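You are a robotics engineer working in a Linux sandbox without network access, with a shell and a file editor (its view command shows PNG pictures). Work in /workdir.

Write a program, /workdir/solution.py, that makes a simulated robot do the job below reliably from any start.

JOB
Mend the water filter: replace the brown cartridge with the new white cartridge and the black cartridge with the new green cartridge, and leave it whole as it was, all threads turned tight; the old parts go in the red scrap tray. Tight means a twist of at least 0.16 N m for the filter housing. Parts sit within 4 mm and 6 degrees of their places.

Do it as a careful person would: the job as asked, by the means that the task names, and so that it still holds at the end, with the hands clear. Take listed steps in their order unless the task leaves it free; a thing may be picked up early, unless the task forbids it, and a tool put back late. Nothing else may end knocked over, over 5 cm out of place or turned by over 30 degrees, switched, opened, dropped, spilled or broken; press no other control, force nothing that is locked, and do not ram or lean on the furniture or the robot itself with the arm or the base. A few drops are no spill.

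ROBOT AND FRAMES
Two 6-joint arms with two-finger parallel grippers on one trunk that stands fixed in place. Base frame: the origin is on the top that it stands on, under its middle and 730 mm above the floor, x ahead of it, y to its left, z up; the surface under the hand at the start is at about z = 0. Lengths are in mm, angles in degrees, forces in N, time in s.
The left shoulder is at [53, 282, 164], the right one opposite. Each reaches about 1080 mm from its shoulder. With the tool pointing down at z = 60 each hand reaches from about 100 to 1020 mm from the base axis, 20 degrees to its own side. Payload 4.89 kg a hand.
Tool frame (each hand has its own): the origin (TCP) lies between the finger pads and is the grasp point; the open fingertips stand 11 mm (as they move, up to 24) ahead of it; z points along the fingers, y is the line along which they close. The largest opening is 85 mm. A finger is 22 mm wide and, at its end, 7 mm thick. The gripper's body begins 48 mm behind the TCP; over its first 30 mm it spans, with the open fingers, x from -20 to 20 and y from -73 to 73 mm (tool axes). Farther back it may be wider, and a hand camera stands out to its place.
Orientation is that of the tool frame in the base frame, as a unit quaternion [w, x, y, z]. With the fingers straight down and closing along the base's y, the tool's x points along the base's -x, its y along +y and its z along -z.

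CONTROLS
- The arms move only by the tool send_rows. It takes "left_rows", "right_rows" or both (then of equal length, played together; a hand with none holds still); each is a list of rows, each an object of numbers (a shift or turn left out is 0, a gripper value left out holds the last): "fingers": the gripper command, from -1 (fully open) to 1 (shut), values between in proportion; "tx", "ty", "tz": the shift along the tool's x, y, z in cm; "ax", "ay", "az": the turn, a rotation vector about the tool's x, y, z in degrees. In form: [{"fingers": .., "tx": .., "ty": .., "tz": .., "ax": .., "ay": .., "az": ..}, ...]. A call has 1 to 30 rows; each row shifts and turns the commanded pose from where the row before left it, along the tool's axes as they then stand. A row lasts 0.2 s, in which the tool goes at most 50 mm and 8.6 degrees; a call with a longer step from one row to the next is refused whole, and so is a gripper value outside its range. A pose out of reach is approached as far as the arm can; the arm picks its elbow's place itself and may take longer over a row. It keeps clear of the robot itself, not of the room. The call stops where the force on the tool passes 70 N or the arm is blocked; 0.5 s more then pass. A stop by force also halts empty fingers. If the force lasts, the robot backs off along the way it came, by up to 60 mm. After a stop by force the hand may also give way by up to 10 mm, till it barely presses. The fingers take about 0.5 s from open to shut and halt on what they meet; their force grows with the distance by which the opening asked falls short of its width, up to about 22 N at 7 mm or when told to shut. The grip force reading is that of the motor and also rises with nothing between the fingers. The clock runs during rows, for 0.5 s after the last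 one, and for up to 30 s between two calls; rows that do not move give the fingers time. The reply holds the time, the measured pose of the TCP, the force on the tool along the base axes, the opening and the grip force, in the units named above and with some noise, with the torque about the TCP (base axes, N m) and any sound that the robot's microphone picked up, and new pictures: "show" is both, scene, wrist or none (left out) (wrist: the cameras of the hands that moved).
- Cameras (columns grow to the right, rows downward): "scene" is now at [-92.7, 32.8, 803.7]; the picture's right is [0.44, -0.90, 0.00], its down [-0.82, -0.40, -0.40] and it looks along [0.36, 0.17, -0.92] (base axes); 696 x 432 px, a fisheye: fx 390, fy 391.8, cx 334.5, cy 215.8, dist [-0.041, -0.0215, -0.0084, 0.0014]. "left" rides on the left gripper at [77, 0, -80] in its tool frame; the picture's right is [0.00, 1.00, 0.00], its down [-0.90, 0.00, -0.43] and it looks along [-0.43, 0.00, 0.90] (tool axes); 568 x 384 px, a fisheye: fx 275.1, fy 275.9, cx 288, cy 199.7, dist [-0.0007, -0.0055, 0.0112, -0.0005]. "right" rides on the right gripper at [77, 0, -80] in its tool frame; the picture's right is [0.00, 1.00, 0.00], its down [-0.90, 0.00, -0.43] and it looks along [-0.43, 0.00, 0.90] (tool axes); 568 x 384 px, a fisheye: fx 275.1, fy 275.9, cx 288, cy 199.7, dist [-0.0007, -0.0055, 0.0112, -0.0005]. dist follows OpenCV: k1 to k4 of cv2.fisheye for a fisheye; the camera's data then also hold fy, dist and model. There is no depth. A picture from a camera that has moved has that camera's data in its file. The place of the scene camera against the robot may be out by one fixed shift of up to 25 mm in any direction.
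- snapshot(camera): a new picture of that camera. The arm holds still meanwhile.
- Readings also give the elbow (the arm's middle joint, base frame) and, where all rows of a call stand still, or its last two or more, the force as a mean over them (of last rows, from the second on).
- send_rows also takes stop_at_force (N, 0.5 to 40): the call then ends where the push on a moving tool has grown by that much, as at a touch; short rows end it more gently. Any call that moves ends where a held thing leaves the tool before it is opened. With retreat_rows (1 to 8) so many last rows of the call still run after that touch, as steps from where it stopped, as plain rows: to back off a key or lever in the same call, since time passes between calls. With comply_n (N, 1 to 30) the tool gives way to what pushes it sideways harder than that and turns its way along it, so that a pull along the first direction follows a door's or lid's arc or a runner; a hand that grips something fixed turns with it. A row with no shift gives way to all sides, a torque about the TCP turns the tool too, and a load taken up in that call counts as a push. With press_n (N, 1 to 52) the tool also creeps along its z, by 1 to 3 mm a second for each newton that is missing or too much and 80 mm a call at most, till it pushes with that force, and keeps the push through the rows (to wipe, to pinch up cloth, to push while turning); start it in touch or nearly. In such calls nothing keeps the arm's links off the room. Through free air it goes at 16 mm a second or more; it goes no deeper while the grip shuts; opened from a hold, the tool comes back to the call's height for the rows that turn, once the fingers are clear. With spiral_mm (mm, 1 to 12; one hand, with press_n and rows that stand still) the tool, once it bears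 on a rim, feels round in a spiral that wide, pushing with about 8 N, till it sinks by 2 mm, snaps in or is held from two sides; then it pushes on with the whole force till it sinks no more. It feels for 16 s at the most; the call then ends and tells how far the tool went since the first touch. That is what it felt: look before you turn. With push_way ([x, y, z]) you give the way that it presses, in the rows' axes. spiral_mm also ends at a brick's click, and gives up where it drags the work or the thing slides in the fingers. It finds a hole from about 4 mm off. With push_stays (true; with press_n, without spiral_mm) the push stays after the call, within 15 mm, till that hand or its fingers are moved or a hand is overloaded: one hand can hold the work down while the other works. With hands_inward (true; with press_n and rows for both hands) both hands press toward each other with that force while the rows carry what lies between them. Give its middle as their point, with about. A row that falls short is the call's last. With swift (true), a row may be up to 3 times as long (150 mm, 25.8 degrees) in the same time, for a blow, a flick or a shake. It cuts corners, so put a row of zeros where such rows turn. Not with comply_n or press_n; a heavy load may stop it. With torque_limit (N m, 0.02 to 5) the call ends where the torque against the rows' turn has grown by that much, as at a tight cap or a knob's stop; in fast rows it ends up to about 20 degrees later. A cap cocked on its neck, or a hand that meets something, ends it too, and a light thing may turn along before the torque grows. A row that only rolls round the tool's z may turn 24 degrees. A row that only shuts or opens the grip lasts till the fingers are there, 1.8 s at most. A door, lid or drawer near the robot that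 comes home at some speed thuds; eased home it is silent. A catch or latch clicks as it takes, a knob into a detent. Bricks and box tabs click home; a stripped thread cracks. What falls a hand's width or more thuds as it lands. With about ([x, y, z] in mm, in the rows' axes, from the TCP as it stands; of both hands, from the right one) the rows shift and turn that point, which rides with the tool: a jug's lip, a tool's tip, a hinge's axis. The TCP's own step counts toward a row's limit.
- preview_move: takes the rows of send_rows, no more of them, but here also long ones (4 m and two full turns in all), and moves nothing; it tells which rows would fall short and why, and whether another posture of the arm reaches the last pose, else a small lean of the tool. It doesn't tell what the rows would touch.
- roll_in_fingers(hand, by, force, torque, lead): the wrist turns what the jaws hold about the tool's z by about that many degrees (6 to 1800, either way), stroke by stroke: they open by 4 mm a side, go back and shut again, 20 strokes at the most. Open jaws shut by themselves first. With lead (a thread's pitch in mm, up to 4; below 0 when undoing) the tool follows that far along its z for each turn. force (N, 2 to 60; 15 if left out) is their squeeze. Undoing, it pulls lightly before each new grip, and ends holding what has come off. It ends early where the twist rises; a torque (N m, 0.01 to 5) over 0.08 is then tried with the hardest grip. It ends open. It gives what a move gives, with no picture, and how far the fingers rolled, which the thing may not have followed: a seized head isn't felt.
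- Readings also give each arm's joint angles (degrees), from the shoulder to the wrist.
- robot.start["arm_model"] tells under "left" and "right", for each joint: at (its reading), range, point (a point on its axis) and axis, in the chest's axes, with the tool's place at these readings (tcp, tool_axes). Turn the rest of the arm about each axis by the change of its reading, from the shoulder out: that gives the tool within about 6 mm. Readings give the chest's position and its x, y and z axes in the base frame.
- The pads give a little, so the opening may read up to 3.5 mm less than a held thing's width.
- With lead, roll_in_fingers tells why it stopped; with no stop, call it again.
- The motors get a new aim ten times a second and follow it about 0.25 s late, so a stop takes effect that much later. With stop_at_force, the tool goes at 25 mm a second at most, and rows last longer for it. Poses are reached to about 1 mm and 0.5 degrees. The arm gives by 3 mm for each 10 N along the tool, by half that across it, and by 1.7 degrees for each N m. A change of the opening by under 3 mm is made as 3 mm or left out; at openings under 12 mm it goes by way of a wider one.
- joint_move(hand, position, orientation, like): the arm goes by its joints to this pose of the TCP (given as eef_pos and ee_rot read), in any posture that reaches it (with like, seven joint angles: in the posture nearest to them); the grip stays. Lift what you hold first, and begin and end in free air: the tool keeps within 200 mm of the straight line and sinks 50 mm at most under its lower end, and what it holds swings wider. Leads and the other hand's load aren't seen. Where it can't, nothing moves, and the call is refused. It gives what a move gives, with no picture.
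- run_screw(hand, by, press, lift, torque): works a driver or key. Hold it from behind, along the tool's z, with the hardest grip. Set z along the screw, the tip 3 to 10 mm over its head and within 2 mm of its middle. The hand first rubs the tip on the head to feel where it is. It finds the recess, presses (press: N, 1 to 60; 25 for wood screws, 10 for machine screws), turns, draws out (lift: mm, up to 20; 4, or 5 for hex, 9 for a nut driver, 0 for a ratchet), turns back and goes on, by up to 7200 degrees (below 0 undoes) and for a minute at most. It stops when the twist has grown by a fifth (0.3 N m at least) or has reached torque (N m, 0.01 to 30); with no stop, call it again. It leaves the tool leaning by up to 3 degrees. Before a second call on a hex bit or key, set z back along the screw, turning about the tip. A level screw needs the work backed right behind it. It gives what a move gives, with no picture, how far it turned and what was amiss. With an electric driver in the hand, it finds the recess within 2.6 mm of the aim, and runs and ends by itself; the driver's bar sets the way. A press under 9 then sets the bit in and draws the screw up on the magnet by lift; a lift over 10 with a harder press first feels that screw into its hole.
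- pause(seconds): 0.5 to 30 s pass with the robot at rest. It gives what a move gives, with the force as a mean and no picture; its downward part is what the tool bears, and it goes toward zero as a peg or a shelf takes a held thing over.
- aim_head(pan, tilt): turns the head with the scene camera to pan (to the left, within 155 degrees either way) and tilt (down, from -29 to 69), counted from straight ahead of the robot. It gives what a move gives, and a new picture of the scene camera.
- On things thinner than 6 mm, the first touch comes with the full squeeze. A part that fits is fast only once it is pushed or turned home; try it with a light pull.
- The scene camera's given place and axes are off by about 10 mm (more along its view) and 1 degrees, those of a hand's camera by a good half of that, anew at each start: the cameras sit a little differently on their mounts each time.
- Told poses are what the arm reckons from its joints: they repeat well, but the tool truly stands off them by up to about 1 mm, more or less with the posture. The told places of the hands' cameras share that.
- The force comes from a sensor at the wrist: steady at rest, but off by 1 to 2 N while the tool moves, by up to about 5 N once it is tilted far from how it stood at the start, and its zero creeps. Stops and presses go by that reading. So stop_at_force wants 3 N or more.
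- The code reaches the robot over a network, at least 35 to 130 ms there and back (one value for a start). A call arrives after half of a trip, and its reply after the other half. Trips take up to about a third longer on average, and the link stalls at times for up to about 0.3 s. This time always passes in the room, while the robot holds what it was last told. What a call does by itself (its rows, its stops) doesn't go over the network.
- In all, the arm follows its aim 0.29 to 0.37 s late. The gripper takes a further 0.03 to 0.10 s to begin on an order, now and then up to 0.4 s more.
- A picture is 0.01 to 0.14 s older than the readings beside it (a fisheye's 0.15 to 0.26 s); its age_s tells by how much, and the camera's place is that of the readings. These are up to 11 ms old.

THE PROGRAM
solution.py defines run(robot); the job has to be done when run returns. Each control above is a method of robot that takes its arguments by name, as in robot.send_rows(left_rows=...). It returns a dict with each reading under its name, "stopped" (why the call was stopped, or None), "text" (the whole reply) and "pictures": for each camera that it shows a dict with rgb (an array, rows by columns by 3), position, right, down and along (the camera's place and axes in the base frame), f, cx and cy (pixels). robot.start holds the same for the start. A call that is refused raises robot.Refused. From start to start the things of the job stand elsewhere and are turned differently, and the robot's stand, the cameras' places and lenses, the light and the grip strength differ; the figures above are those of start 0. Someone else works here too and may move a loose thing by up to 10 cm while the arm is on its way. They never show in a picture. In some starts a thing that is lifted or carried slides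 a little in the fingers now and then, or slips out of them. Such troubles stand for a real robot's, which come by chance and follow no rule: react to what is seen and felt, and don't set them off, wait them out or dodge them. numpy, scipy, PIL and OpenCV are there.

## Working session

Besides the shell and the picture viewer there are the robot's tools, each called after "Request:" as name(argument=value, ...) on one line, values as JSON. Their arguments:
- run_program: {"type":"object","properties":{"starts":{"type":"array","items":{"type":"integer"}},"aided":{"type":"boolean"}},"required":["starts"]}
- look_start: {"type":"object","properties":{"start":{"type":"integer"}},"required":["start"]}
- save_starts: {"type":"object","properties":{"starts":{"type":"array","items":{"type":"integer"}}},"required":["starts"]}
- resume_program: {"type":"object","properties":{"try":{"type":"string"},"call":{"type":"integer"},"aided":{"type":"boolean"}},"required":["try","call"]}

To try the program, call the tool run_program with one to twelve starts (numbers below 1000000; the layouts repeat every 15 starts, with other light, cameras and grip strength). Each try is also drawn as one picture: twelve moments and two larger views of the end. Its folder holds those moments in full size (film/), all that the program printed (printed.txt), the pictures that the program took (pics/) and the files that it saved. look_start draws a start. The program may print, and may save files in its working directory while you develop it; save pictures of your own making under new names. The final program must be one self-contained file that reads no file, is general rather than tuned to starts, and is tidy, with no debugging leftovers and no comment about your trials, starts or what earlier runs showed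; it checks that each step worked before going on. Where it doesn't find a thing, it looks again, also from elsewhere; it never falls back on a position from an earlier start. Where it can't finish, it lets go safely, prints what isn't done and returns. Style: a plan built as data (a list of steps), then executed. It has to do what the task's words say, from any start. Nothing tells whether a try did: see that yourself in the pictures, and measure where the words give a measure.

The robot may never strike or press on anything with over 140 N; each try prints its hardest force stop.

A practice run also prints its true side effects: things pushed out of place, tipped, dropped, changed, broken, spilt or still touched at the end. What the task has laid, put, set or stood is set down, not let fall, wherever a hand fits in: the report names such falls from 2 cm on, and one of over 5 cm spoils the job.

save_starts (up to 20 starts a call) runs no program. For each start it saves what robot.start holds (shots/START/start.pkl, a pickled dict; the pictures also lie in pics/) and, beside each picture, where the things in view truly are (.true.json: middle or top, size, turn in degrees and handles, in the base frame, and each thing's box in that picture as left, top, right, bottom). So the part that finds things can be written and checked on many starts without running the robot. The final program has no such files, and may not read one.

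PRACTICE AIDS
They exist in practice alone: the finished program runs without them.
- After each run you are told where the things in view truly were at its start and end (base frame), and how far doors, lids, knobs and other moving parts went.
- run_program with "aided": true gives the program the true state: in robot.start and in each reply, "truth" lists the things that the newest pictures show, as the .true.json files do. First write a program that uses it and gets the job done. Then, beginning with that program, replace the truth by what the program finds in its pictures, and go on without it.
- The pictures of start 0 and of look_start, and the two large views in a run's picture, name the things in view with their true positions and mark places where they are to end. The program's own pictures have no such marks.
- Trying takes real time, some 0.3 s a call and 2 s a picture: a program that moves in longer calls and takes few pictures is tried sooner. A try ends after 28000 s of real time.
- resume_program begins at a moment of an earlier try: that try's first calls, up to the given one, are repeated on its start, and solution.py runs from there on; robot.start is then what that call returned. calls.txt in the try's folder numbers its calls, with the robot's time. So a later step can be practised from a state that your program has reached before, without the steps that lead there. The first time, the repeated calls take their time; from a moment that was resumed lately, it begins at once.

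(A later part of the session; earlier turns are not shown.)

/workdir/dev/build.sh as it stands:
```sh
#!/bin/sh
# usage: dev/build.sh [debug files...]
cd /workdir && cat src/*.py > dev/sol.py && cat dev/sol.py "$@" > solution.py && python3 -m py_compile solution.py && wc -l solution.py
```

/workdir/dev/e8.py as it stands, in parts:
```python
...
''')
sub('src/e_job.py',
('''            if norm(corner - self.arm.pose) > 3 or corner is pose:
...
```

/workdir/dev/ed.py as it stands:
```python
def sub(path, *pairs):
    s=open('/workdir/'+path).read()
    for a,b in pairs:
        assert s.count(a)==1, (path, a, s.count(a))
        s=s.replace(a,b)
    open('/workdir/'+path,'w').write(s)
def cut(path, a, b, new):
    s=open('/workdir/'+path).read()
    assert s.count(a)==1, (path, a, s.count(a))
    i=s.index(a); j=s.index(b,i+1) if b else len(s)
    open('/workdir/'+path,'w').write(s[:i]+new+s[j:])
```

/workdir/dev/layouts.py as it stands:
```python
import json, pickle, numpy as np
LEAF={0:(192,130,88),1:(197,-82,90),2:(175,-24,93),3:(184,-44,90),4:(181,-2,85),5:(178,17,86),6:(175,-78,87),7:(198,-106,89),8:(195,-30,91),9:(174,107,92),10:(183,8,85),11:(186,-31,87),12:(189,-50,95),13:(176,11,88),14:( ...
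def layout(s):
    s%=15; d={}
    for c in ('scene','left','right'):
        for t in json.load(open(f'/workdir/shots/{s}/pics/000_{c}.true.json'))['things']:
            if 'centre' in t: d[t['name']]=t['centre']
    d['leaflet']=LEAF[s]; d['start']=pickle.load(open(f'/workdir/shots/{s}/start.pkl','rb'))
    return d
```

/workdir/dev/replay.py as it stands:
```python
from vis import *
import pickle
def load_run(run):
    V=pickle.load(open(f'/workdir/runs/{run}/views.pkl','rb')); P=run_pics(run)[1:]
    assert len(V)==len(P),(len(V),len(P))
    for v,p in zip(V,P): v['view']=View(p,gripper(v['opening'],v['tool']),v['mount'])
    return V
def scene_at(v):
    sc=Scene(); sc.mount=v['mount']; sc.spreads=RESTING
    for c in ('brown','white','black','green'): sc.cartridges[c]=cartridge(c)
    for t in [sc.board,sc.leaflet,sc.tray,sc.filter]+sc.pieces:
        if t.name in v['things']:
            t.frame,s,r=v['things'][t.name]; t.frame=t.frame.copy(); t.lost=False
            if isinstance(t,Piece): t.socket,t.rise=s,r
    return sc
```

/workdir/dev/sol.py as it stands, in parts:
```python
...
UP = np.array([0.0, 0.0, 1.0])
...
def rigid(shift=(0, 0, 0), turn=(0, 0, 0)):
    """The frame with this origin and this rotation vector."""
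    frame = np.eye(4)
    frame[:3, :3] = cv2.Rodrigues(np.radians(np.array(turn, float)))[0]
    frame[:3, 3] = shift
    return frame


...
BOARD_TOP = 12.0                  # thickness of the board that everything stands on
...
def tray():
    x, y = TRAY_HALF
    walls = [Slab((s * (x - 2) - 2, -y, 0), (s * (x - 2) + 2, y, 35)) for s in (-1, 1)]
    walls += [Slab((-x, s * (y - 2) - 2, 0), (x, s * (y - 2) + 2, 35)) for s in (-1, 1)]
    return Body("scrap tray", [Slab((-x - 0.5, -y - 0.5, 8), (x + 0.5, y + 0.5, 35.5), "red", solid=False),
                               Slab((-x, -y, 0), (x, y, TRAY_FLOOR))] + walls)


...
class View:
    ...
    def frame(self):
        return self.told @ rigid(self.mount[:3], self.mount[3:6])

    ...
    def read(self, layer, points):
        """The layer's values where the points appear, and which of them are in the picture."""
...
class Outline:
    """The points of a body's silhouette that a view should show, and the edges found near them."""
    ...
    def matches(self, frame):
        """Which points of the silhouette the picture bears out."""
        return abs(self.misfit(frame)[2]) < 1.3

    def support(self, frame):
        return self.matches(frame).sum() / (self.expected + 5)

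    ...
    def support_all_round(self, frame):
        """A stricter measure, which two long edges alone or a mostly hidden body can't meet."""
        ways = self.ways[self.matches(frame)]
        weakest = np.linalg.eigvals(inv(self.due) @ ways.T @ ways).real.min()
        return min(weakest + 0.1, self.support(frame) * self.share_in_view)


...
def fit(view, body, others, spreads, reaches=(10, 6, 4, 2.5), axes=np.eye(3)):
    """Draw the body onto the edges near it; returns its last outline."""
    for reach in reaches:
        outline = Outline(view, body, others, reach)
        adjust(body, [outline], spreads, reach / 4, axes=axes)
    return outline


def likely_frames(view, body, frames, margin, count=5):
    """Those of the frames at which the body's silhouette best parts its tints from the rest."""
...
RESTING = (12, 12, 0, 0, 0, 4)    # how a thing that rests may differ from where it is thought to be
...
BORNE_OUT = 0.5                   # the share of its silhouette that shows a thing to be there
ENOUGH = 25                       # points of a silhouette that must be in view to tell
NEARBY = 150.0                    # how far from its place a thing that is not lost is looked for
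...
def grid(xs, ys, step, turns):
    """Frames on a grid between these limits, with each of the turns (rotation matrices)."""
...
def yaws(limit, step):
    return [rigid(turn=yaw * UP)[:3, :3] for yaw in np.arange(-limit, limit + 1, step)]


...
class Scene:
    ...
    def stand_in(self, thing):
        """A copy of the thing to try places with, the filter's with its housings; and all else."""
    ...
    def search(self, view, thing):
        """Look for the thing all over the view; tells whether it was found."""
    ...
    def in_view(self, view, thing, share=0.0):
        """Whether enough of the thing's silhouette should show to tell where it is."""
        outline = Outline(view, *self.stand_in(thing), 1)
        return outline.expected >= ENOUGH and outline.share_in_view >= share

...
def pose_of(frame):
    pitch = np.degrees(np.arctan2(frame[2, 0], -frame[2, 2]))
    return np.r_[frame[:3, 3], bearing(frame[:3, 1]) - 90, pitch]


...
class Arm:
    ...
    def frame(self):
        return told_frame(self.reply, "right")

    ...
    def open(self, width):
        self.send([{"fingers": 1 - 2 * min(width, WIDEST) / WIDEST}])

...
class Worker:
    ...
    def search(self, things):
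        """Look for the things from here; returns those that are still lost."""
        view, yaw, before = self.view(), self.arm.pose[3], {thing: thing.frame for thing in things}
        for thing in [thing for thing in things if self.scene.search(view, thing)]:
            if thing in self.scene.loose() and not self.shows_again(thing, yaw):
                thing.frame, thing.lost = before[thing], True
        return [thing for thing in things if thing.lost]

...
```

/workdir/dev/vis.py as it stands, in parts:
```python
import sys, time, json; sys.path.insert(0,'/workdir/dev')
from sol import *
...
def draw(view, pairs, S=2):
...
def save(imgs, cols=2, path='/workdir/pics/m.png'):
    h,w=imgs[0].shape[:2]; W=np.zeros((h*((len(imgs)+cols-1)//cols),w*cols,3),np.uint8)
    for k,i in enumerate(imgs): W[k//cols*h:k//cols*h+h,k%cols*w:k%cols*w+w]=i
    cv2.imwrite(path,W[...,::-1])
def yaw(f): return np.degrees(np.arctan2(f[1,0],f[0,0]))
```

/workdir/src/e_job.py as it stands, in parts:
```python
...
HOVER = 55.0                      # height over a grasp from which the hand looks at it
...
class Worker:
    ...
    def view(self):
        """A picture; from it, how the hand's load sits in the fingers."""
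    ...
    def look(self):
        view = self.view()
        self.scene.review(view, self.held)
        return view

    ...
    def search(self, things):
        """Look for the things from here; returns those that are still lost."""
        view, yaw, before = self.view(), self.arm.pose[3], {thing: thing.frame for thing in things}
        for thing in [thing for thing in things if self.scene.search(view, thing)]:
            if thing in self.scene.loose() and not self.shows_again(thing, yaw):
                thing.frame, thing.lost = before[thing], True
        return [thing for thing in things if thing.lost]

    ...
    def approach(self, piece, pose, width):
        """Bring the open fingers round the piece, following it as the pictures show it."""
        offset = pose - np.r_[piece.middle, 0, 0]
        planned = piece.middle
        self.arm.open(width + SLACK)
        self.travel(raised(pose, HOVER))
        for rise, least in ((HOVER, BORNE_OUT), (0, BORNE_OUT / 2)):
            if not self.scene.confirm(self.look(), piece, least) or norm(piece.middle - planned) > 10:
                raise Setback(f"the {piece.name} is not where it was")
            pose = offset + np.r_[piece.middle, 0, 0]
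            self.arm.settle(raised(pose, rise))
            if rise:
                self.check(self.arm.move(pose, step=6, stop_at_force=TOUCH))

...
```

```bash
cd /workdir && cat > /tmp/e.py <<'EOF'
import sys; sys.path.insert(0,'/workdir/dev')
from ed import *
sub('src/e_job.py',
('view, yaw, before = self.view(), self.arm','view, yaw, before = self.look(), self.arm'),
('((HOVER, BORNE_OUT), (0, BORNE_OUT / 2)):','((HOVER, BORNE_OUT), (0, 0 if piece.fallen else BORNE_OUT / 2)):'))
EOF
python3 /tmp/e.py; f() { grep -v "> t.*{'stop\|TRAVEL\|^ *> t[0-9.]* [0-9]\|RELEASE\|BACK_OFF" | sed 's/^ *//; s/  */ /g; s/array//g' | cut -c1-170; }; awk '/===== put the black/{p=1} /===== fit the green/{exit} p' runs/036_start35/log.txt | f; echo; echo ======== 41;  awk '/===== put the black/{p=1} /===== fit the green/{p=0} /===== take the hand/{p=1} p' runs/036_start41/log.txt | f
```

```text
===== put the black cartridge in the scrap tray t 473.4 cpu 19
BRING black cartridge method
FIND
best_grasp black cartridge Goal -> ([475. 33.7 127. 45. -15. ], 38) cpu 0.5
APPROACH black cartridge [475. 33.7 127. 45. -15. ] 38
> t483.0 picture [475.1 33.3 182.5 45.2 -14.9]
track filter True n262 s0.85 [473.7 34.9 12. ] d [-1.3 1.3 0. ] err [-1.1 -0.1] tilt 0 yaw 90.0 yaw -0.7
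confirm black cartridge True n84 s0.92 [474. 34.9 95.4] d [-0.9 1.3 -0.1] err [-1. 0.9 -0.6] tilt 0 lean 0.0 rise -0.1
> t489.1 picture [474.3 35.4 127.8 45.2 -14.9]
track filter True n197 s0.77 [474. 35.1 12. ] d [0.3 0.2 0. ] err [-0.7 0.1] tilt 0 yaw 90.0 yaw -0.8
confirm black cartridge True n86 s0.82 [474.4 35.1 96.2] d [0.3 0.2 0.8] err [-0.6 1.1 0.2] tilt 0 lean 0.0 rise 0.7
GRIP black cartridge 38
LIFT black cartridge
> t495.2 picture [474.3 35.3 177.2 45.2 -14.9]
track_held black cartridge None n100 s0.49 (still n72 s0.17) [474.4 35. 144.7] d [0. 0. 0.] err [0.4 0. 0.7] tilt 0 lean 0.0 rise 0.7
SET_DOWN black cartridge Goal
######## drop black cartridge foot [333. 129. 88.5]
!! travel Setback the black cartridge slipped out of the fingers
!! set_down Setback the black cartridge slipped out of the fingers
FIND black cartridge
> t507.2 picture [333. 148.4 222.7 45.1 -14.9]
search View black cartridge -> False cpu 2.8
@@ False truth [([386.0, 109.0, 48.0], 64)]
> t518.6 picture [474.7 104.9 241.2 -90. 0.2]
search View black cartridge -> True cpu 1.7
@@ (([386. , 110.4, 48.6]), 64) truth [([386.0, 109.0, 48.0], 64)]
SHOWS_AGAIN black cartridge -90.0
> t529.4 picture [316.8 110.1 240.9 -0.2 -0.2]
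track black cartridge True n92 s0.68 [385.1 109. 49.9] d [-1. -1.5 1.3] err [-0.9 -0. 1.9] tilt 64 lean 61.5 rise -20.5
BRING black cartridge method
FIND
best_grasp black cartridge Goal -> ([385.1 109. 58.9 -8.1 0. ], 38) cpu 3.5
APPROACH black cartridge [385.1 109. 58.9 -8.1 0. ] 38
> t543.2 picture [385.4 109.2 115.5 -8.3 0.1]
confirm black cartridge True n106 s0.83 [386.2 110. 48.7] d [ 1.2 1. -1.3] err [0.2 1. 0.7] tilt 64 lean 63.6 rise -20.5
> t549.2 picture [386.8 110.4 58.2 -8.3 0.1]
confirm black cartridge True n97 s0.73 [386.5 110.2 49.3] d [0.3 0.2 0.6] err [0.5 1.2 1.3] tilt 64 lean 63.7 rise -19.8
GRIP black cartridge 38
LIFT black cartridge
> t554.0 picture [386.7 110.6 87.3 -8.3 0.1]
track_held black cartridge None n97 s0.21 (still n63 s0.06) [386.6 110.3 77.4] d [0. 0. 0.] err [ 0.6 -0.7 1.4] tilt 64 lean 63.7 rise -19.8
SET_DOWN black cartridge Goal
> t570.7 picture [ 584.7 -180.5 92.6 -225.2 -63.8]
track_held black cartridge None n92 s0.15 (still n54 s0.05) [ 578.7 -173.9 88.2] d [0. 0. 0.] err [0.7 0.1 1.2] tilt 1 lean 0.5 rise -19.8
track scrap tray False n29 s0.21 [477.7 369. 12. ] d [0. 0. 0.] yaw -0.6
search View scrap tray -> True cpu 0.2
track housing 2 False n48 s0.40 [ 399.8 -287. 75. ] d [0. 0. 0.] err [-1.2 -1. 0. ] tilt 0 lean 0.0 rise -36.0
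search View housing 2 -> False cpu 3.5
@@ False truth [([401.0, -286.0, 75.0], 0)]
LOWER [ 584.5 -180.5 63.9 135. -63.5] 25.0 ()
> t584.9 picture [ 584.2 -180.5 145.6 -225.2 -63.8]
track scrap tray False n36 s0.44 [491.4 277.5 12. ] d [0. 0. 0.] yaw -77.3
search View scrap tray -> True cpu 0.2
track housing 2 False n44 s0.41 [ 399.8 -287. 75. ] d [0. 0. 0.] err [-1.2 -1. 0. ] tilt 0 lean 0.0 rise -36.0
search View housing 2 -> False cpu 3.5
@@ False truth [([401.0, -286.0, 75.0], 0)]
confirm black cartridge True n106 s0.68 [ 577.3 -175.2 59.5] d [-1.3 -1.5 0. ] err [-0.7 -1.2 -0.5] tilt 0 lean 0.0 rise -36.0
best_grasp black cartridge Goal -> ([ 577.3 -175.2 91. 165. 30. ], 38) cpu 0.5
APPROACH black cartridge [ 577.3 -175.2 91. 165. 30. ] 38
> t597.9 picture [ 577.5 -175.4 146.1 -195.1 29.7]
confirm black cartridge True n97 s0.80 [ 578. -174.3 59.5] d [0.7 0.9 0. ] err [ 0. -0.3 -0.5] tilt 0 lean 0.0 rise -36.0
> t603.0 picture [ 578.5 -174.2 90.7 -195.1 29.7]
confirm black cartridge True n112 s0.82 [ 577.3 -174.6 59.5] d [-0.7 -0.3 0. ] err [-0.7 -0.6 -0.5] tilt 0 lean 0.0 rise -36.0
GRIP black cartridge 38
LIFT black cartridge
> t607.8 picture [ 577.4 -174. 118.6 -195.1 29.9]
track_held black cartridge None n81 s0.42 (still n84 s0.47) [ 577.3 -174.3 86.9] d [0. 0. 0.] err [-1.7 -0.3 -0.1] tilt 1 lean 0.2 rise -36.0
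SET_DOWN black cartridge Goal
> t623.4 picture [ 498.3 330. 125.2 -179.8 29.8]
track_held black cartridge None n58 s0.43 (still n86 s0.51) [498.8 329.4 92.6] d [ 0.7 -0.3 -0.9] err [-0.2 -0.6 -1.4] tilt 1 lean 0.6 rise -36.0
track scrap tray False n69 s0.00 [484.1 315.9 12. ] d [0. 0. 0.] err [ 9.1 -54.1] tilt 0 yaw -1.5
search View scrap tray -> True cpu 0.2
!! set_down Setback the black cartridge is not over its place
FIND
BRING black cartridge method
FIND
LIFT black cartridge
> t627.2 picture [ 498.4 329.9 153. -179.8 29.8]
track_held black cartridge None n85 s0.77 (still n84 s0.72) [498.9 329.3 120.4] d [0. 0. 0.] err [-0.1 -0.7 -0.6] tilt 1 lean 0.6 rise -36.0
SET_DOWN black cartridge Goal
> t642.1 picture [ 549.9 -298.7 120. -210. 30.4]
track_held black cartridge None n83 s0.80 (still n81 s0.64) [ 550.3 -299.7 87.4] d [0. 0. 0.] err [-0.7 -0.7 -1.6] tilt 0 lean 0.5 rise -36.0
LOWER [ 549.8 -298.4 92.1 150. 30. ] 25.0 ()
> t654.4 picture [ 549.1 -298.4 145.8 -210. 30.4]
confirm black cartridge True n84 s0.78 [ 550.2 -299.2 59.5] d [ 0.1 -0.2 0. ] err [-0.8 -0.2 -0.5] tilt 0 lean 0.0 rise -36.0
best_grasp black cartridge Goal -> ([ 550.2 -299.2 91. 150. -30. ], 38) cpu 0.9
APPROACH black cartridge [ 550.2 -299.2 91. 150. -30. ] 38
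> t663.0 picture [ 549.9 -299.5 145.8 -210. -30.4]
confirm black cartridge True n140 s0.80 [ 550.1 -299.6 59.5] d [-0.2 -0.5 0. ] err [-0.9 -0.6 -0.5] tilt 0 lean 0.0 rise -36.0
> t669.2 picture [ 550.4 -299.4 90.8 -210. -30.4]
confirm black cartridge True n132 s0.64 [ 549.5 -299.2 59.5] d [-0.6 0.4 0. ] err [-1.5 -0.2 -0.5] tilt 0 lean 0.0 rise -36.0
GRIP black cartridge 38
LIFT black cartridge
> t674.6 picture [ 550.2 -299.3 118.1 -210. -30.3]
track_held black cartridge None n101 s0.37 (still n96 s0.16) [ 550.2 -299.2 86.6] d [0. 0. 0.] err [-0.8 0.8 -0.4] tilt 0 lean 0.0 rise -36.0
SET_DOWN black cartridge Goal
> t692.6 picture [408.2 412. 124.1 60.2 -30.2]
track_held black cartridge None n102 s0.84 (still n96 s0.14) [408.2 412.1 92.6] d [0. 0. 0.] err [ 0.2 0.1 -0.4] tilt 0 lean 0.2 rise -36.0
track brown cartridge True n101 s0.77 [408.4 328. 63.5] d [-2.3 0.3 0. ] err [-1.6 0. -0.5] tilt 0 lean 0.0 rise -32.0
LOWER [407.9 412. 95. 60. -30.3] 25.0 ()
> t705.1 picture [408. 412.5 149.6 60.2 -30.2]
track scrap tray False n101 s0.41 [474.4 369.4 12. ] d [0. 0. 0.] err [-0.6 -0.6] tilt 0 yaw -0.6
search View scrap tray -> True cpu 0.3
confirm black cartridge True n132 s0.82 [406.4 412.7 63.5] d [-1.5 0.6 0. ] err [-0.6 0.7 -0.5] tilt 0 lean 0.0 rise -32.0
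FIND
best_grasp black cartridge Goal -> ([406.4 412.7 95. 60. -30. ], 38) cpu 0.3
APPROACH black cartridge [406.4 412.7 95. 60. -30. ] 38
> t713.8 picture [406.5 412.6 149.6 60.2 -30.2]
confirm black cartridge True n130 s0.83 [406.5 412.7 63.5] d [ 0.1 -0. 0. ] err [-0.5 0.7 -0.5] tilt 0 lean 0.0 rise -32.0
> t719.0 picture [406.9 412.6 94.5 60.2 -30.2]
confirm black cartridge True n116 s0.62 [407.2 413.2 63.5] d [0.7 0.5 0. ] err [ 0.2 1.2 -0.5] tilt 0 lean 0.0 rise -32.0
GRIP black cartridge 38
LIFT black cartridge
> t724.9 picture [407.7 413.5 122.2 60.2 -30.2]
track_held black cartridge None n100 s0.85 (still n93 s0.13) [407.9 413. 91.1] d [0. 0. 0.] err [0.9 1. 0.1] tilt 0 lean 0.0 rise -32.0
SET_DOWN black cartridge Goal
> t730.5 picture [453.7 410.8 123.4 29.8 -30.6]
track_held black cartridge None n99 s0.84 (still n95 s0.18) [453.8 410.4 92.3] d [0. 0. 0.] err [ 0.8 0.4 -0.7] tilt 0 lean 0.4 rise -32.0
track scrap tray False n75 s0.40 [494.8 342.8 12. ] d [0. 0. 0.] err [ 19.8 -27.2] tilt 0 yaw -90.7
search View scrap tray -> True cpu 0.3
!! set_down Setback the black cartridge is not over its place
FIND
BRING black cartridge method
FIND
LIFT black cartridge
> t733.6 picture [453.9 410.7 150.8 29.8 -30.6]
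track_held black cartridge None n100 s0.84 (still n95 s0.17) [454. 410.3 119.7] d [0. 0. 0.] err [ 1. 0.3 -0.3] tilt 0 lean 0.4 rise -32.0
SET_DOWN black cartridge Goal
> t741.7 picture [369.8 231.9 118.6 44.7 -30.5]
track_held black cartridge None n102 s0.80 (still n94 s0.16) [370. 231.4 87.5] d [0. 0. 0.] err [ 1. 0.4 -0.5] tilt 0 lean 0.3 rise -32.0
LOWER [369.9 231.9 90.6 45. -30.2] 25.0 ()
> t751.1 picture [369.7 231.9 145.8 44.7 -30.5]
track black cartridge True n147 s0.90 [367.8 232.6 59.5] d [-2.3 1.4 0. ] err [-1.2 0.6 -0.5] tilt 0 lean 0.0 rise -32.0
confirm black cartridge True n147 s0.90 [367.8 232.6 59.5] d [-0. 0. 0.] err [-1.2 0.6 -0.5] tilt 0 lean 0.0 rise -36.0
best_grasp black cartridge Goal -> ([367.8 232.6 91. 45. -30. ], 38) cpu 0.8
APPROACH black cartridge [367.8 232.6 91. 45. -30. ] 38
> t757.1 picture [367.7 232.3 146.1 44.7 -30.5]
confirm black cartridge True n139 s0.88 [367.9 232.6 59.5] d [ 0.1 -0. 0. ] err [-1.1 0.6 -0.5] tilt 0 lean 0.0 rise -36.0
> t762.3 picture [367.5 232.7 90.4 44.7 -30.5]
confirm black cartridge True n134 s0.83 [368.7 232.9 59.5] d [0.8 0.2 0. ] err [-0.3 0.9 -0.5] tilt 0 lean 0.0 rise -36.0
GRIP black cartridge 38
LIFT black cartridge
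> t768.0 picture [368.9 232.4 119.4 44.7 -30.5]
track_held black cartridge None n102 s0.79 (still n94 s0.27) [368.9 233. 87.1] d [0. 0. 0.] err [0.9 1. 0.1] tilt 1 lean 0.2 rise -36.0
SET_DOWN black cartridge Goal
> t777.4 picture [406.4 412.4 123. 60.1 -30.4]
track_held black cartridge None n101 s0.83 (still n96 s0.25) [406.1 413. 90.7] d [0. 0. 0.] err [ 0.1 1. -0.3] tilt 1 lean 0.4 rise -36.0
LOWER [406.9 412.2 95.8 60. -30.5] 25.0 ()
> t789.6 picture [407.8 411.8 150.7 60.1 -30.5]
confirm black cartridge True n144 s0.85 [405.8 412.2 63.5] d [-0.9 -0.7 0. ] err [-1.2 1.2 -0.5] tilt 0 lean 0.0 rise -32.0

======== 41
===== put the black cartridge in the scrap tray t 490.6 cpu 20
BRING black cartridge method
FIND
best_grasp black cartridge Goal -> ([474.5 34.1 127. 45. -15. ], 38) cpu 0.4
APPROACH black cartridge [474.5 34.1 127. 45. -15. ] 38
> t501.4 picture [474.5 34.2 183.1 44.7 -15.1]
track filter True n267 s0.89 [473.7 35.4 12. ] d [-0.8 1.3 0. ] err [-0.1 0.4] tilt 0 yaw 90.0 yaw -0.6
confirm black cartridge True n87 s0.90 [473.7 35.3 95.5] d [-0.8 1.2 -0. ] err [-1.3 1.3 -0.5] tilt 0 lean 0.0 rise -0.0
> t508.5 picture [474.3 35.3 127.7 44.7 -15.1]
track filter True n213 s0.89 [474. 35.4 12. ] d [0.3 0.1 0. ] err [0.2 0.4] tilt 0 yaw 90.0 yaw -0.5
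confirm black cartridge True n87 s0.82 [473.9 35.4 96.2] d [0.1 0.2 0.7] err [-1.1 1.4 0.2] tilt 0 lean 0.0 rise 0.7
GRIP black cartridge 38
LIFT black cartridge
> t514.6 picture [473.9 35.6 176.9 44.9 -15.1]
track_held black cartridge None n95 s0.50 (still n70 s0.27) [473.7 35. 145.1] d [0. 0. 0.] err [-0.3 0. 0.1] tilt 0 lean 0.2 rise 0.7
SET_DOWN black cartridge Goal
######## drop black cartridge foot [516.1 327.3 64. ]
!! travel Setback the black cartridge slipped out of the fingers
!! set_down Setback the black cartridge slipped out of the fingers
FIND black cartridge
> t529.7 picture [516.9 327.3 199.4 15.1 -15.6]
search View black cartridge -> True cpu 0.8
@@ (([532.4, 366.6, 35.1]), 90) truth [([533.0, 366.0, 34.0], 90)]
SHOWS_AGAIN black cartridge 15.0
> t554.1 picture [ 418.8 -150.3 379.4 89.8 -0.2]
track black cartridge True n30 s0.74 [535.8 361.9 34.9] d [ 3.4 -4.8 -0.2] err [ 2.8 -4.1 0.9] tilt 90 lean 93.1 rise -13.2
BRING black cartridge method
FIND
best_grasp black cartridge Goal -> (None, 38) cpu 0.0
best_grasp brown cartridge Goal -> ([435.1 355.8 95. 60. -15. ], 38) cpu 0.9
BRING brown cartridge function
FIND
best_grasp brown cartridge Goal -> ([435.1 355.8 95. 60. -15. ], 38) cpu 0.9
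APPROACH brown cartridge [435.1 355.8 95. 60. -15. ] 38
> t582.8 picture [434.5 356.3 151.3 59.8 -15.1]
track black cartridge True n93 s0.89 [533.3 366.2 32.5] d [-2.5 4.4 -2.5] err [ 0.3 0.2 -1.5] tilt 90 lean 90.2 rise -13.2
confirm brown cartridge True n138 s0.81 [434.8 355.3 63.5] d [-0.3 -0.5 0. ] err [-1.2 1.3 -0.5] tilt 0 lean 0.0 rise -32.0
> t588.9 picture [435.1 355.5 96.1 59.8 -15.2]
track scrap tray True n94 s0.57 [474.5 373.2 12. ] d [-1.6 3.7 0. ] err [-0.5 3.2] tilt 0 yaw -0.4
confirm brown cartridge True n138 s0.59 [435.2 355.5 63.5] d [0.4 0.2 0. ] err [-0.8 1.5 -0.5] tilt 0 lean 0.0 rise -32.0
GRIP brown cartridge 38
LIFT brown cartridge
> t596.7 picture [435.3 354.9 123.5 59.8 -15.2]
track_held brown cartridge None n102 s0.79 (still n99 s0.46) [435.2 355.3 91.7] d [0. 0. 0.] err [-0.8 1.3 -0.3] tilt 0 lean 0.1 rise -32.0
SET_DOWN brown cartridge Goal
######## drop brown cartridge foot [342.6 203.3 79.7]
!! travel Setback the brown cartridge slipped out of the fingers
!! set_down Setback the brown cartridge slipped out of the fingers
FIND brown cartridge
> t609.0 picture [343.2 183.5 214.4 64. -15.2]
search View brown cartridge -> True cpu 0.4
@@ (([343.6, 222.7, 59.5]), 0) truth [([344.0, 222.0, 60.0], 0)]
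SHOWS_AGAIN brown cartridge 63.9
> t625.7 picture [430.7 -59.7 430.4 -0.1 5.2]
track brown cartridge True n56 s0.59 [345.3 223.8 59.5] d [1.6 1.1 0. ] err [ 1.3 1.8 -0.5] tilt 0 lean 0.0 rise -36.0
best_grasp brown cartridge Goal -> ([345.3 223.8 91. 0. 0. ], 38) cpu 1.1
APPROACH brown cartridge [345.3 223.8 91. 0. 0. ] 38
> t647.4 picture [346.1 224.8 146.4 -0.1 0.1]
confirm brown cartridge True n120 s0.89 [344.1 222.8 59.5] d [-1.2 -1. 0. ] err [ 0.1 0.8 -0.5] tilt 0 lean 0.0 rise -36.0
> t655.3 picture [344.5 222.6 90.8 -0.1 0.1]
confirm brown cartridge True n132 s0.90 [344.8 223. 59.5] d [0.7 0.2 0. ] err [ 0.8 1. -0.5] tilt 0 lean 0.0 rise -36.0
GRIP brown cartridge 38
LIFT brown cartridge
> t660.8 picture [345. 222.8 118.8 -0.1 0.2]
track_held brown cartridge None n104 s0.88 (still n100 s0.86) [344.9 223.2 87.2] d [0. 0. 0.] err [-0.1 1.2 0.2] tilt 0 lean 0.0 rise -36.0
SET_DOWN brown cartridge Goal
> t668.8 picture [ 391.2 -271.8 119. -0.1 0.3]
track_held brown cartridge None n103 s0.84 (still n102 s0.79) [ 391. -271.1 87.4] d [0. 0. 0.] err [ 1. 0.9 -0.6] tilt 0 lean 0.5 rise -36.0
LOWER [ 390.9 -272. 91.1 0. 0.2] 25.0 ()
> t681.0 picture [ 390.5 -272.7 145.4 -0.1 0.3]
confirm brown cartridge True n125 s0.88 [ 390.2 -271.6 59.5] d [-0.5 -0.2 0. ] err [ 0.2 0.4 -0.5] tilt 0 lean 0.0 rise -36.0
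FIND black cartridge
> t685.4 picture [ 390.7 -273.3 200.3 -0.1 0.3]
search View black cartridge -> False cpu 2.7
@@ False truth [([533.0, 366.0, 34.0], 90)]
> t703.4 picture [431.1 -61.3 430.6 -0.1 5. ]
search View black cartridge -> True cpu 1.1
@@ (([534. , 367.9, 34.9]), 95) truth [([533.0, 366.0, 34.0], 90)]
SHOWS_AGAIN black cartridge 0.0
> t711.4 picture [ 421.2 -151.3 379.8 -269.8 -0.2]
track black cartridge True n36 s0.76 [535.7 365.3 35.1] d [ 1.7 -2.5 0.3] err [ 2.7 -0.7 1.1] tilt 90 lean 96.3 rise -9.2
best_grasp black cartridge Goal -> (None, 38) cpu 0.0
SLIDE_LEAFLET 83.5
FIND leaflet
> t720.8 picture [380. 0. 429.6 0. 25.2]
search View leaflet -> True cpu 0.5
@@ (([185.8, 5.1, 0. ]), 0) truth [([185.0, 5.0, 133.0], 0)]
FIND leaflet
> t770.4 picture [379.8 0.2 429.7 -0.2 25.3]
search View leaflet -> True cpu 0.5
@@ (([186.3, 86.8, 0. ]), 0) truth [([186.0, 85.0, 133.0], 0)]
FIND black cartridge
> t774.3 picture [380.4 0.5 429.5 -0.2 24.8]
search View black cartridge -> True cpu 1.0
@@ (([ 555.6, -570.8, 19.4]), 90) truth [([533.0, 366.0, 34.0], 90)]
SHOWS_AGAIN black cartridge 0.0
> t800.6 picture [ 555.4 -500.2 239.1 -90. -0.1]
track black cartridge False n89 s0.14 [ 555.6 -570.8 19.4] d [0. 0. 0.] err [ 22.6 -936.8 -14.6] tilt 90 lean 90.4 rise -28.3
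> t808.9 picture [ 555.5 -640. 239.4 90. -0.2]
track black cartridge False n87 s0.00 [ 555.6 -570.8 19.4] d [0. 0. 0.] err [ 22.6 -936.8 -14.6] tilt 90 lean 90.4 rise -28.3
> t832.8 picture [ 419.5 -149. 380.5 90. -0.3]
track black cartridge False n0 s0.00 [ 555.6 -570.8 19.4] d [0. 0. 0.] err [ 22.6 -936.8 -14.6] tilt 90 lean 90.4 rise -28.3
> t839.7 picture [430. -59.4 430.7 0.1 4.7]
search View black cartridge -> True cpu 0.9
@@ (([534.9, 370. , 35.4]), 94) truth [([533.0, 366.0, 34.0], 90)]
SHOWS_AGAIN black cartridge 0.0
> t847.6 picture [ 419.6 -149.4 381.1 89.9 -0. ]
track black cartridge True n36 s0.76 [535.8 366. 35.4] d [ 0.8 -4. -0. ] err [ 2.8 -0. 1.4] tilt 90 lean 96.0 rise -9.6
best_grasp black cartridge Goal -> (None, 38) cpu 0.0
!! bring Unfinished there is no room to take the black cartridge and set it down
!! bring Unfinished there is no room to take the black cartridge and set it down
===== take the hand clear and look the work over t 1101.9 cpu 43
> t1108.4 picture [399.7 59.7 379.7 0.1 0.2]
confirm brown cartridge True n60 s0.88 [ 386.5 -271.6 59.5] d [-3.7 -0.1 0. ] err [-3.5 1.4 -0.5] tilt 0 lean 0.0 rise -36.0
confirm black cartridge True n51 s0.86 [532.3 365.7 36.6] d [-3.5 -0.3 1.2] err [-0.7 -0.3 2.6] tilt 90 lean 96.7 rise -5.8
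FIND
BRING brown cartridge method
FIND
best_grasp brown cartridge Goal -> ([ 386.5 -271.6 91. -30. -15. ], 38) cpu 0.4
APPROACH brown cartridge [ 386.5 -271.6 91. -30. -15. ] 38
> t1129.8 picture [ 385.8 -271. 144.7 -29.9 -15. ]
confirm brown cartridge True n143 s0.91 [ 390.4 -271.9 59.5] d [ 3.9 -0.3 0. ] err [ 0.4 1.1 -0.5] tilt 0 lean 0.0 rise -36.0
> t1136.7 picture [ 390.2 -271.2 91.1 -29.9 -15. ]
confirm brown cartridge True n136 s0.87 [ 391. -272.2 59.5] d [ 0.5 -0.3 0. ] err [ 1. 0.8 -0.5] tilt 0 lean 0.0 rise -36.0
GRIP brown cartridge 38
LIFT brown cartridge
> t1142.7 picture [ 391. -272.5 119.1 -29.9 -15. ]
track_held brown cartridge None n110 s0.46 (still n103 s0.32) [ 390.8 -272.3 87.3] d [0. 0. 0.] err [ 0.8 -0.3 0.3] tilt 0 lean 0.1 rise -36.0
SET_DOWN brown cartridge Goal
> t1157.4 picture [434.6 359.5 125.4 15.1 -15.3]
track_held brown cartridge None n98 s0.80 (still n99 s0.46) [434.5 359.5 93.6] d [0. 0. 0.] err [0.5 0.5 0.6] tilt 0 lean 0.4 rise -36.0
LOWER [434.5 359.8 95.3 15. -14.9] 25.0 ()
> t1168.0 picture [434.4 360. 150.3 15. -15.3]
confirm brown cartridge True n139 s0.86 [434.3 361.2 63.5] d [0.1 1.7 0. ] err [ 0.3 1.2 -0.5] tilt 0 lean 0.0 rise -32.0
> t1193.5 picture [399.1 59.8 378.4 -0. -0.2]
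confirm brown cartridge True n67 s0.83 [435.2 360.9 63.5] d [ 0.9 -0.3 0. ] err [ 1.2 0.9 -0.5] tilt 0 lean 0.0 rise -32.0
confirm black cartridge True n57 s0.84 [531.6 364.2 37.9] d [-0.6 -1.5 1.3] err [-1.4 -1.8 3.9] tilt 90 lean 96.8 rise -4.4
FIND
END cpu 46
```

```bash
cd /workdir; for f in runs/0{2[6-9],3[0-9]}_*/log.txt; do grep -H "search View \(scrap tray\|filter\|leaflet\) -> True" -B1 $f | grep "track .* False" | sed 's/  */ /g' | cut -c1-150; done | head -70
```

```text
runs/029_start78/log.txt- track scrap tray False n51 s0.48 [478. 270.1 12. ] d [0. 0. 0.] err [3. 0.1] tilt 0 yaw -0.5
runs/029_start78/log.txt- track scrap tray False n117 s0.45 [453.1 291.5 12. ] d [0. 0. 0.] err [-21.9 21.5] tilt 0 yaw -90.7
runs/029_start84/log.txt- track scrap tray False n24 s0.48 [473.5 319.6 12. ] d [0. 0. 0.] yaw -1.0
runs/029_start84/log.txt- track scrap tray False n58 s0.43 [452.6 304.7 12. ] d [0. 0. 0.] yaw -89.4
runs/036_start35/log.txt- track scrap tray False n29 s0.21 [477.7 369. 12. ] d [0. 0. 0.] yaw -0.6
runs/036_start35/log.txt- track scrap tray False n36 s0.44 [491.4 277.5 12. ] d [0. 0. 0.] yaw -77.3
runs/036_start35/log.txt- track scrap tray False n69 s0.00 [484.1 315.9 12. ] d [0. 0. 0.] err [ 9.1 -54.1] tilt 0 yaw -1.5
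runs/036_start35/log.txt- track scrap tray False n101 s0.41 [474.4 369.4 12. ] d [0. 0. 0.] err [-0.6 -0.6] tilt 0 yaw -0.6
runs/036_start35/log.txt- track scrap tray False n75 s0.40 [494.8 342.8 12. ] d [0. 0. 0.] err [ 19.8 -27.2] tilt 0 yaw -90.7
```

```bash
cd /workdir && for f in runs/0{1[5-9],2[0-9],3[0-9]}_*/log.txt; do if ! grep -q "########" $f; then grep -H -A1 "track .* False" $f | grep -B1 "search.*True" | grep track | sed 's/  */ /g' | cut -c1-150; fi; done | head -40; echo; grep -l "not where it was" runs/*/printed.txt | head -30
cat > /tmp/t.py <<'EOF'
import sys, glob, os; sys.path.insert(0,'/workdir/dev')
from replay import *
runs=sorted(os.path.basename(os.path.dirname(p)) for p in glob.glob('/workdir/runs/03[456]_*/views.pkl'))
S=[]
for r in runs:
    try: V=load_run(r)
    except AssertionError: continue
    first=next(v for v in V[8:] if 'scrap tray' in v['things'] and 'green cartridge' in v['things']); T=first['things']['scrap tray'][0]
    ym=first['things']['filter'][0][1,3]; T=rigid((475,round(ym/5)*5+335,12))
    for v in V:
        if 'green cartridge' not in v['things']: continue
        sc=scene_at(v); sc.tray.frame=T.copy(); view=v['view']
        if not sc.in_view(view,sc.tray,0.35): continue
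        body,others=sc.stand_in(sc.tray); share=Outline(view,body,others,1).share_in_view
        o=fit(view,body,others,RESTING); s=o.support(body.frame)
        S.append((s,share,o.expected,o.matches(body.frame).sum()))
        if s<0.55: print(r,v['t'],'s %.2f share %.2f n %d'%(s,share,o.expected),pose_of(v['tool']).round(),body.middle-T[:3,3],flush=True)
S=np.array(S); print(len(S),np.percentile(S[:,0],[0,1,5,25,50]))
EOF
python3 /tmp/t.py
```

```text
runs/016_start3/printed.txt
runs/016_start6/printed.txt
runs/020_start50/printed.txt
runs/021_start46/printed.txt
runs/021_start53/printed.txt
runs/022_start53/printed.txt
runs/027_start64/printed.txt
runs/027_start69/printed.txt
runs/029_start83/printed.txt
runs/030_start91/printed.txt
runs/032_start20/printed.txt
runs/033_start85/printed.txt
runs/033_start87/printed.txt
runs/036_start38/printed.txt
036_start35 570.7 s 0.20 share 0.45 n 30 [ 585. -180.   93. -225.  -64.] [-3.   -4.86  0.  ]
036_start35 705.1 s 0.41 share 0.73 n 101 [408. 412. 150.  60. -30.] [-1.97  0.08  0.  ]
036_start35 713.8 s 0.42 share 0.74 n 103 [406. 413. 150.  60. -30.] [-1.91  0.08  0.  ]
036_start35 789.6 s 0.53 share 0.74 n 100 [408. 412. 151.  60. -31.] [-2.1  -0.29  0.  ]
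386 [0.2  0.55 0.69 0.84 0.87]
```

```bash
cd /workdir && dev/build.sh >/dev/null; cat > /tmp/t.py <<'EOF'
import sys, glob, os; sys.path.insert(0,'/workdir/dev')
from replay import *
rng=np.random.default_rng(0)
def cands(sc,view,thing):
    frames = rigid(BOARD_TOP*UP)@grid((330, 630), (-500, 520), 10, yaws(90, 10))
    frames = frames[norm(frames[:, :2, 3] - thing.frame[:2, 3], axis=1) < NEARBY]
    body, others = sc.stand_in(thing); out=[]
    for body.frame in likely_frames(view, body, frames, 8):
        o = fit(view, body, others, RESTING)
        if o.expected>=ENOUGH and o.support(body.frame)>0.5: out.append((o.matches(body.frame).sum(),o.support(body.frame),o.support_all_round(body.frame),o.share_in_view,body.frame))
    return out
R=[]
for r in ['036_start35','036_start41','034_start122','034_start125','034_start127','034_start130','034_start132','035_start7']:
    V=load_run(r)
    first=next(v for v in V[8:] if 'scrap tray' in v['things'] and 'green cartridge' in v['things'])
    ym=first['things']['filter'][0][1,3]; T=rigid((475,round(ym/5)*5+335,12))
    for v in V:
        if 'green cartridge' not in v['things']: continue
        sc=scene_at(v); sc.tray.frame=T.copy(); view=v['view']
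        if not sc.in_view(view,sc.tray,0.2): continue
        C=cands(sc,view,sc.tray)
        for m,s,a,sh,f in C:
            good=norm(f[:3,3]-T[:3,3])<12 and abs((yaw(f)+90)%180-90)<8
            R.append((good,m,s,a,sh, m==max(c[0] for c in C)))
            if not good and m==max(c[0] for c in C): print(r,v['t'],'FALSE BEST m%d s%.2f all%.2f share%.2f'%(m,s,a,sh),f[:2,3].round(),round(yaw(f)),flush=True)
R=np.array(R,float)
for g in (1,0):
    X=R[(R[:,0]==g)]
    print(g,len(X),'s',np.percentile(X[:,2],[5,25,50,75,95,100]),'all',np.percentile(X[:,3],[5,25,50,75,95,100]))
EOF
python3 /tmp/t.py
```

```text
036_start35 308.2 FALSE BEST m28 s0.51 all0.23 share0.45 [503. 282.] 88
036_start35 570.7 FALSE BEST m16 s0.53 all0.22 share0.42 [491. 277.] -77
036_start35 584.9 FALSE BEST m34 s0.77 all0.39 share0.50 [484. 316.] -1
036_start35 663.0 FALSE BEST m32 s0.82 all0.42 share0.52 [484. 335.] -1
036_start35 669.2 FALSE BEST m27 s0.77 all0.35 share0.45 [486. 318.] -2
036_start35 674.6 FALSE BEST m23 s0.59 all0.35 share0.60 [509. 313.] -91
036_start35 705.1 FALSE BEST m48 s0.72 all0.32 share0.45 [495. 343.] 89
036_start35 705.1 FALSE BEST m48 s0.72 all0.32 share0.45 [495. 343.] -91
036_start35 713.8 FALSE BEST m51 s0.53 all0.35 share0.65 [495. 395.] -90
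036_start35 713.8 FALSE BEST m51 s0.53 all0.35 share0.65 [495. 395.] 90
036_start35 741.7 FALSE BEST m24 s0.51 all0.17 share0.33 [449. 408.] -91
036_start35 768.0 FALSE BEST m25 s0.51 all0.17 share0.34 [449. 401.] -91
036_start41 514.6 FALSE BEST m30 s0.62 all0.27 share0.43 [451. 391.] 90
036_start41 655.3 FALSE BEST m43 s0.73 all0.29 share0.39 [449. 347.] 90
036_start41 655.3 FALSE BEST m43 s0.73 all0.29 share0.39 [449. 347.] -90
036_start41 959.0 FALSE BEST m22 s0.58 all0.18 share0.30 [453. 342.] -90
036_start41 959.0 FALSE BEST m22 s0.58 all0.18 share0.30 [453. 342.] 90
034_start122 141.9 FALSE BEST m26 s0.81 all0.24 share0.30 [477. 358.] 0
034_start122 158.7 FALSE BEST m39 s0.87 all0.37 share0.43 [478. 358.] -1
034_start125 135.1 FALSE BEST m31 s0.86 all0.28 share0.33 [477. 354.] -1
034_start132 467.9 FALSE BEST m27 s0.69 all0.22 share0.31 [454. 402.] 89
034_start132 467.9 FALSE BEST m27 s0.69 all0.22 share0.31 [454. 402.] -91
1 168 s [0.69 0.83 0.87 0.89 0.91 0.93] all [0.25 0.35 0.51 0.72 0.81 0.84]
0 284 s [0.51 0.55 0.6  0.67 0.76 0.87] all [0.17 0.24 0.32 0.38 0.43 0.51]
```

```bash
cd /workdir && cat > /tmp/t.py <<'EOF'
import sys, glob, os, re; sys.path.insert(0,'/workdir/dev')
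import numpy as np
from layouts import layout
n=0
for p in sorted(glob.glob('/workdir/runs/0[123]*_*/log.txt')):
    r=p.split('/')[-2]; k=int(r.split('start')[1]); t=open(p).read()
    if '########' in t: continue
    d=layout(k%15); out=[]
    for c in ('white','green'):
        m=re.search(r'confirm %s cartridge True.*?\[\s*([-\d.]+)\s+([-\d.]+)'%c,t)
        if m:
            n+=1
            e=np.array([float(m[1]),float(m[2])])-d[c+' cartridge'][:2]
            if np.hypot(*e)>6: out.append((c,e.round()))
    if out: print(r,out)
print(n)
EOF
python3 /tmp/t.py; ls runs/034_start122; cat runs/034_start122/printed.txt
```

```text
112
calls.txt
film
film.png
log.txt
pics
printed.txt
solution.py
views.pkl
Trying again: there was no room to take the white cartridge
Trying again: an old cartridge was not in the tray
The filter is mended.
```

```bash
cd /workdir && cat > /tmp/t.py <<'EOF'
import sys, glob, os; sys.path.insert(0,'/workdir/dev')
from replay import *
runs=sorted(os.path.basename(os.path.dirname(p)) for p in glob.glob('/workdir/runs/0[23]*/views.pkl'))
S=[]; I=[]
for r in runs:
    if r<'028': continue
    try: V=load_run(r); first=next(v for v in V[8:] if 'scrap tray' in v['things'] and 'green cartridge' in v['things'])
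    except Exception: continue
    ym=first['things']['filter'][0][1,3]; T=rigid((475,round(ym/5)*5+335,12))
    for v in V:
        if 'green cartridge' not in v['things']: continue
        if r=='036_start35' and v['t'] in (705.1,570.7):
            sc=scene_at(v); sc.tray.frame=T.copy(); I.append(draw(v['view'],[sc.stand_in(sc.tray)],S=1))
        if not v['held']: continue
        foot=v['things'][v['held']][0][:3,3]
        if abs(foot[0]-475)>100 or abs(foot[1]-T[1,3])>75 or foot[2]>60: continue
        sc=scene_at(v); sc.tray.frame=T.copy(); view=v['view']
        body,others=sc.stand_in(sc.tray); share=Outline(view,body,others,1).share_in_view
        o=fit(view,body,others,RESTING); s=o.support(body.frame)
        S.append((s,share,o.expected,o.support_all_round(body.frame)))
        if s<0.6 or o.expected<40: print(r,v['t'],'s %.2f share %.2f n %d'%(s,share,o.expected),pose_of(v['tool']).round(),body.middle-T[:3,3],flush=True)
S=np.array(S); print(len(S)); print(np.percentile(S,[0,1,5,25,50,75],axis=0)); save(I)
EOF
python3 /tmp/t.py
```

```text
028_start115 159.5 s 0.54 share 0.78 n 111 [436. 356. 123.  45. -30.] [1.02 3.62 0.  ]
029_start84 716.7 s 0.31 share 0.77 n 101 [ 559.  266.  126. -225.  -61.] [3.06 1.23 0.  ]
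036_start35 692.6 s 0.56 share 0.69 n 94 [408. 412. 124.  60. -30.] [-1.97 -0.15  0.  ]
036_start35 730.5 s 0.56 share 0.43 n 59 [454. 411. 123.  30. -31.] [-1.06  0.56  0.  ]
101
[[ 0.31  0.29 40.    0.21]
 [ 0.54  0.29 40.    0.22]
 [ 0.65  0.29 40.    0.23]
 [ 0.76  0.49 69.    0.38]
 [ 0.8   0.66 90.    0.48]
 [ 0.85  0.71 99.    0.55]]
```

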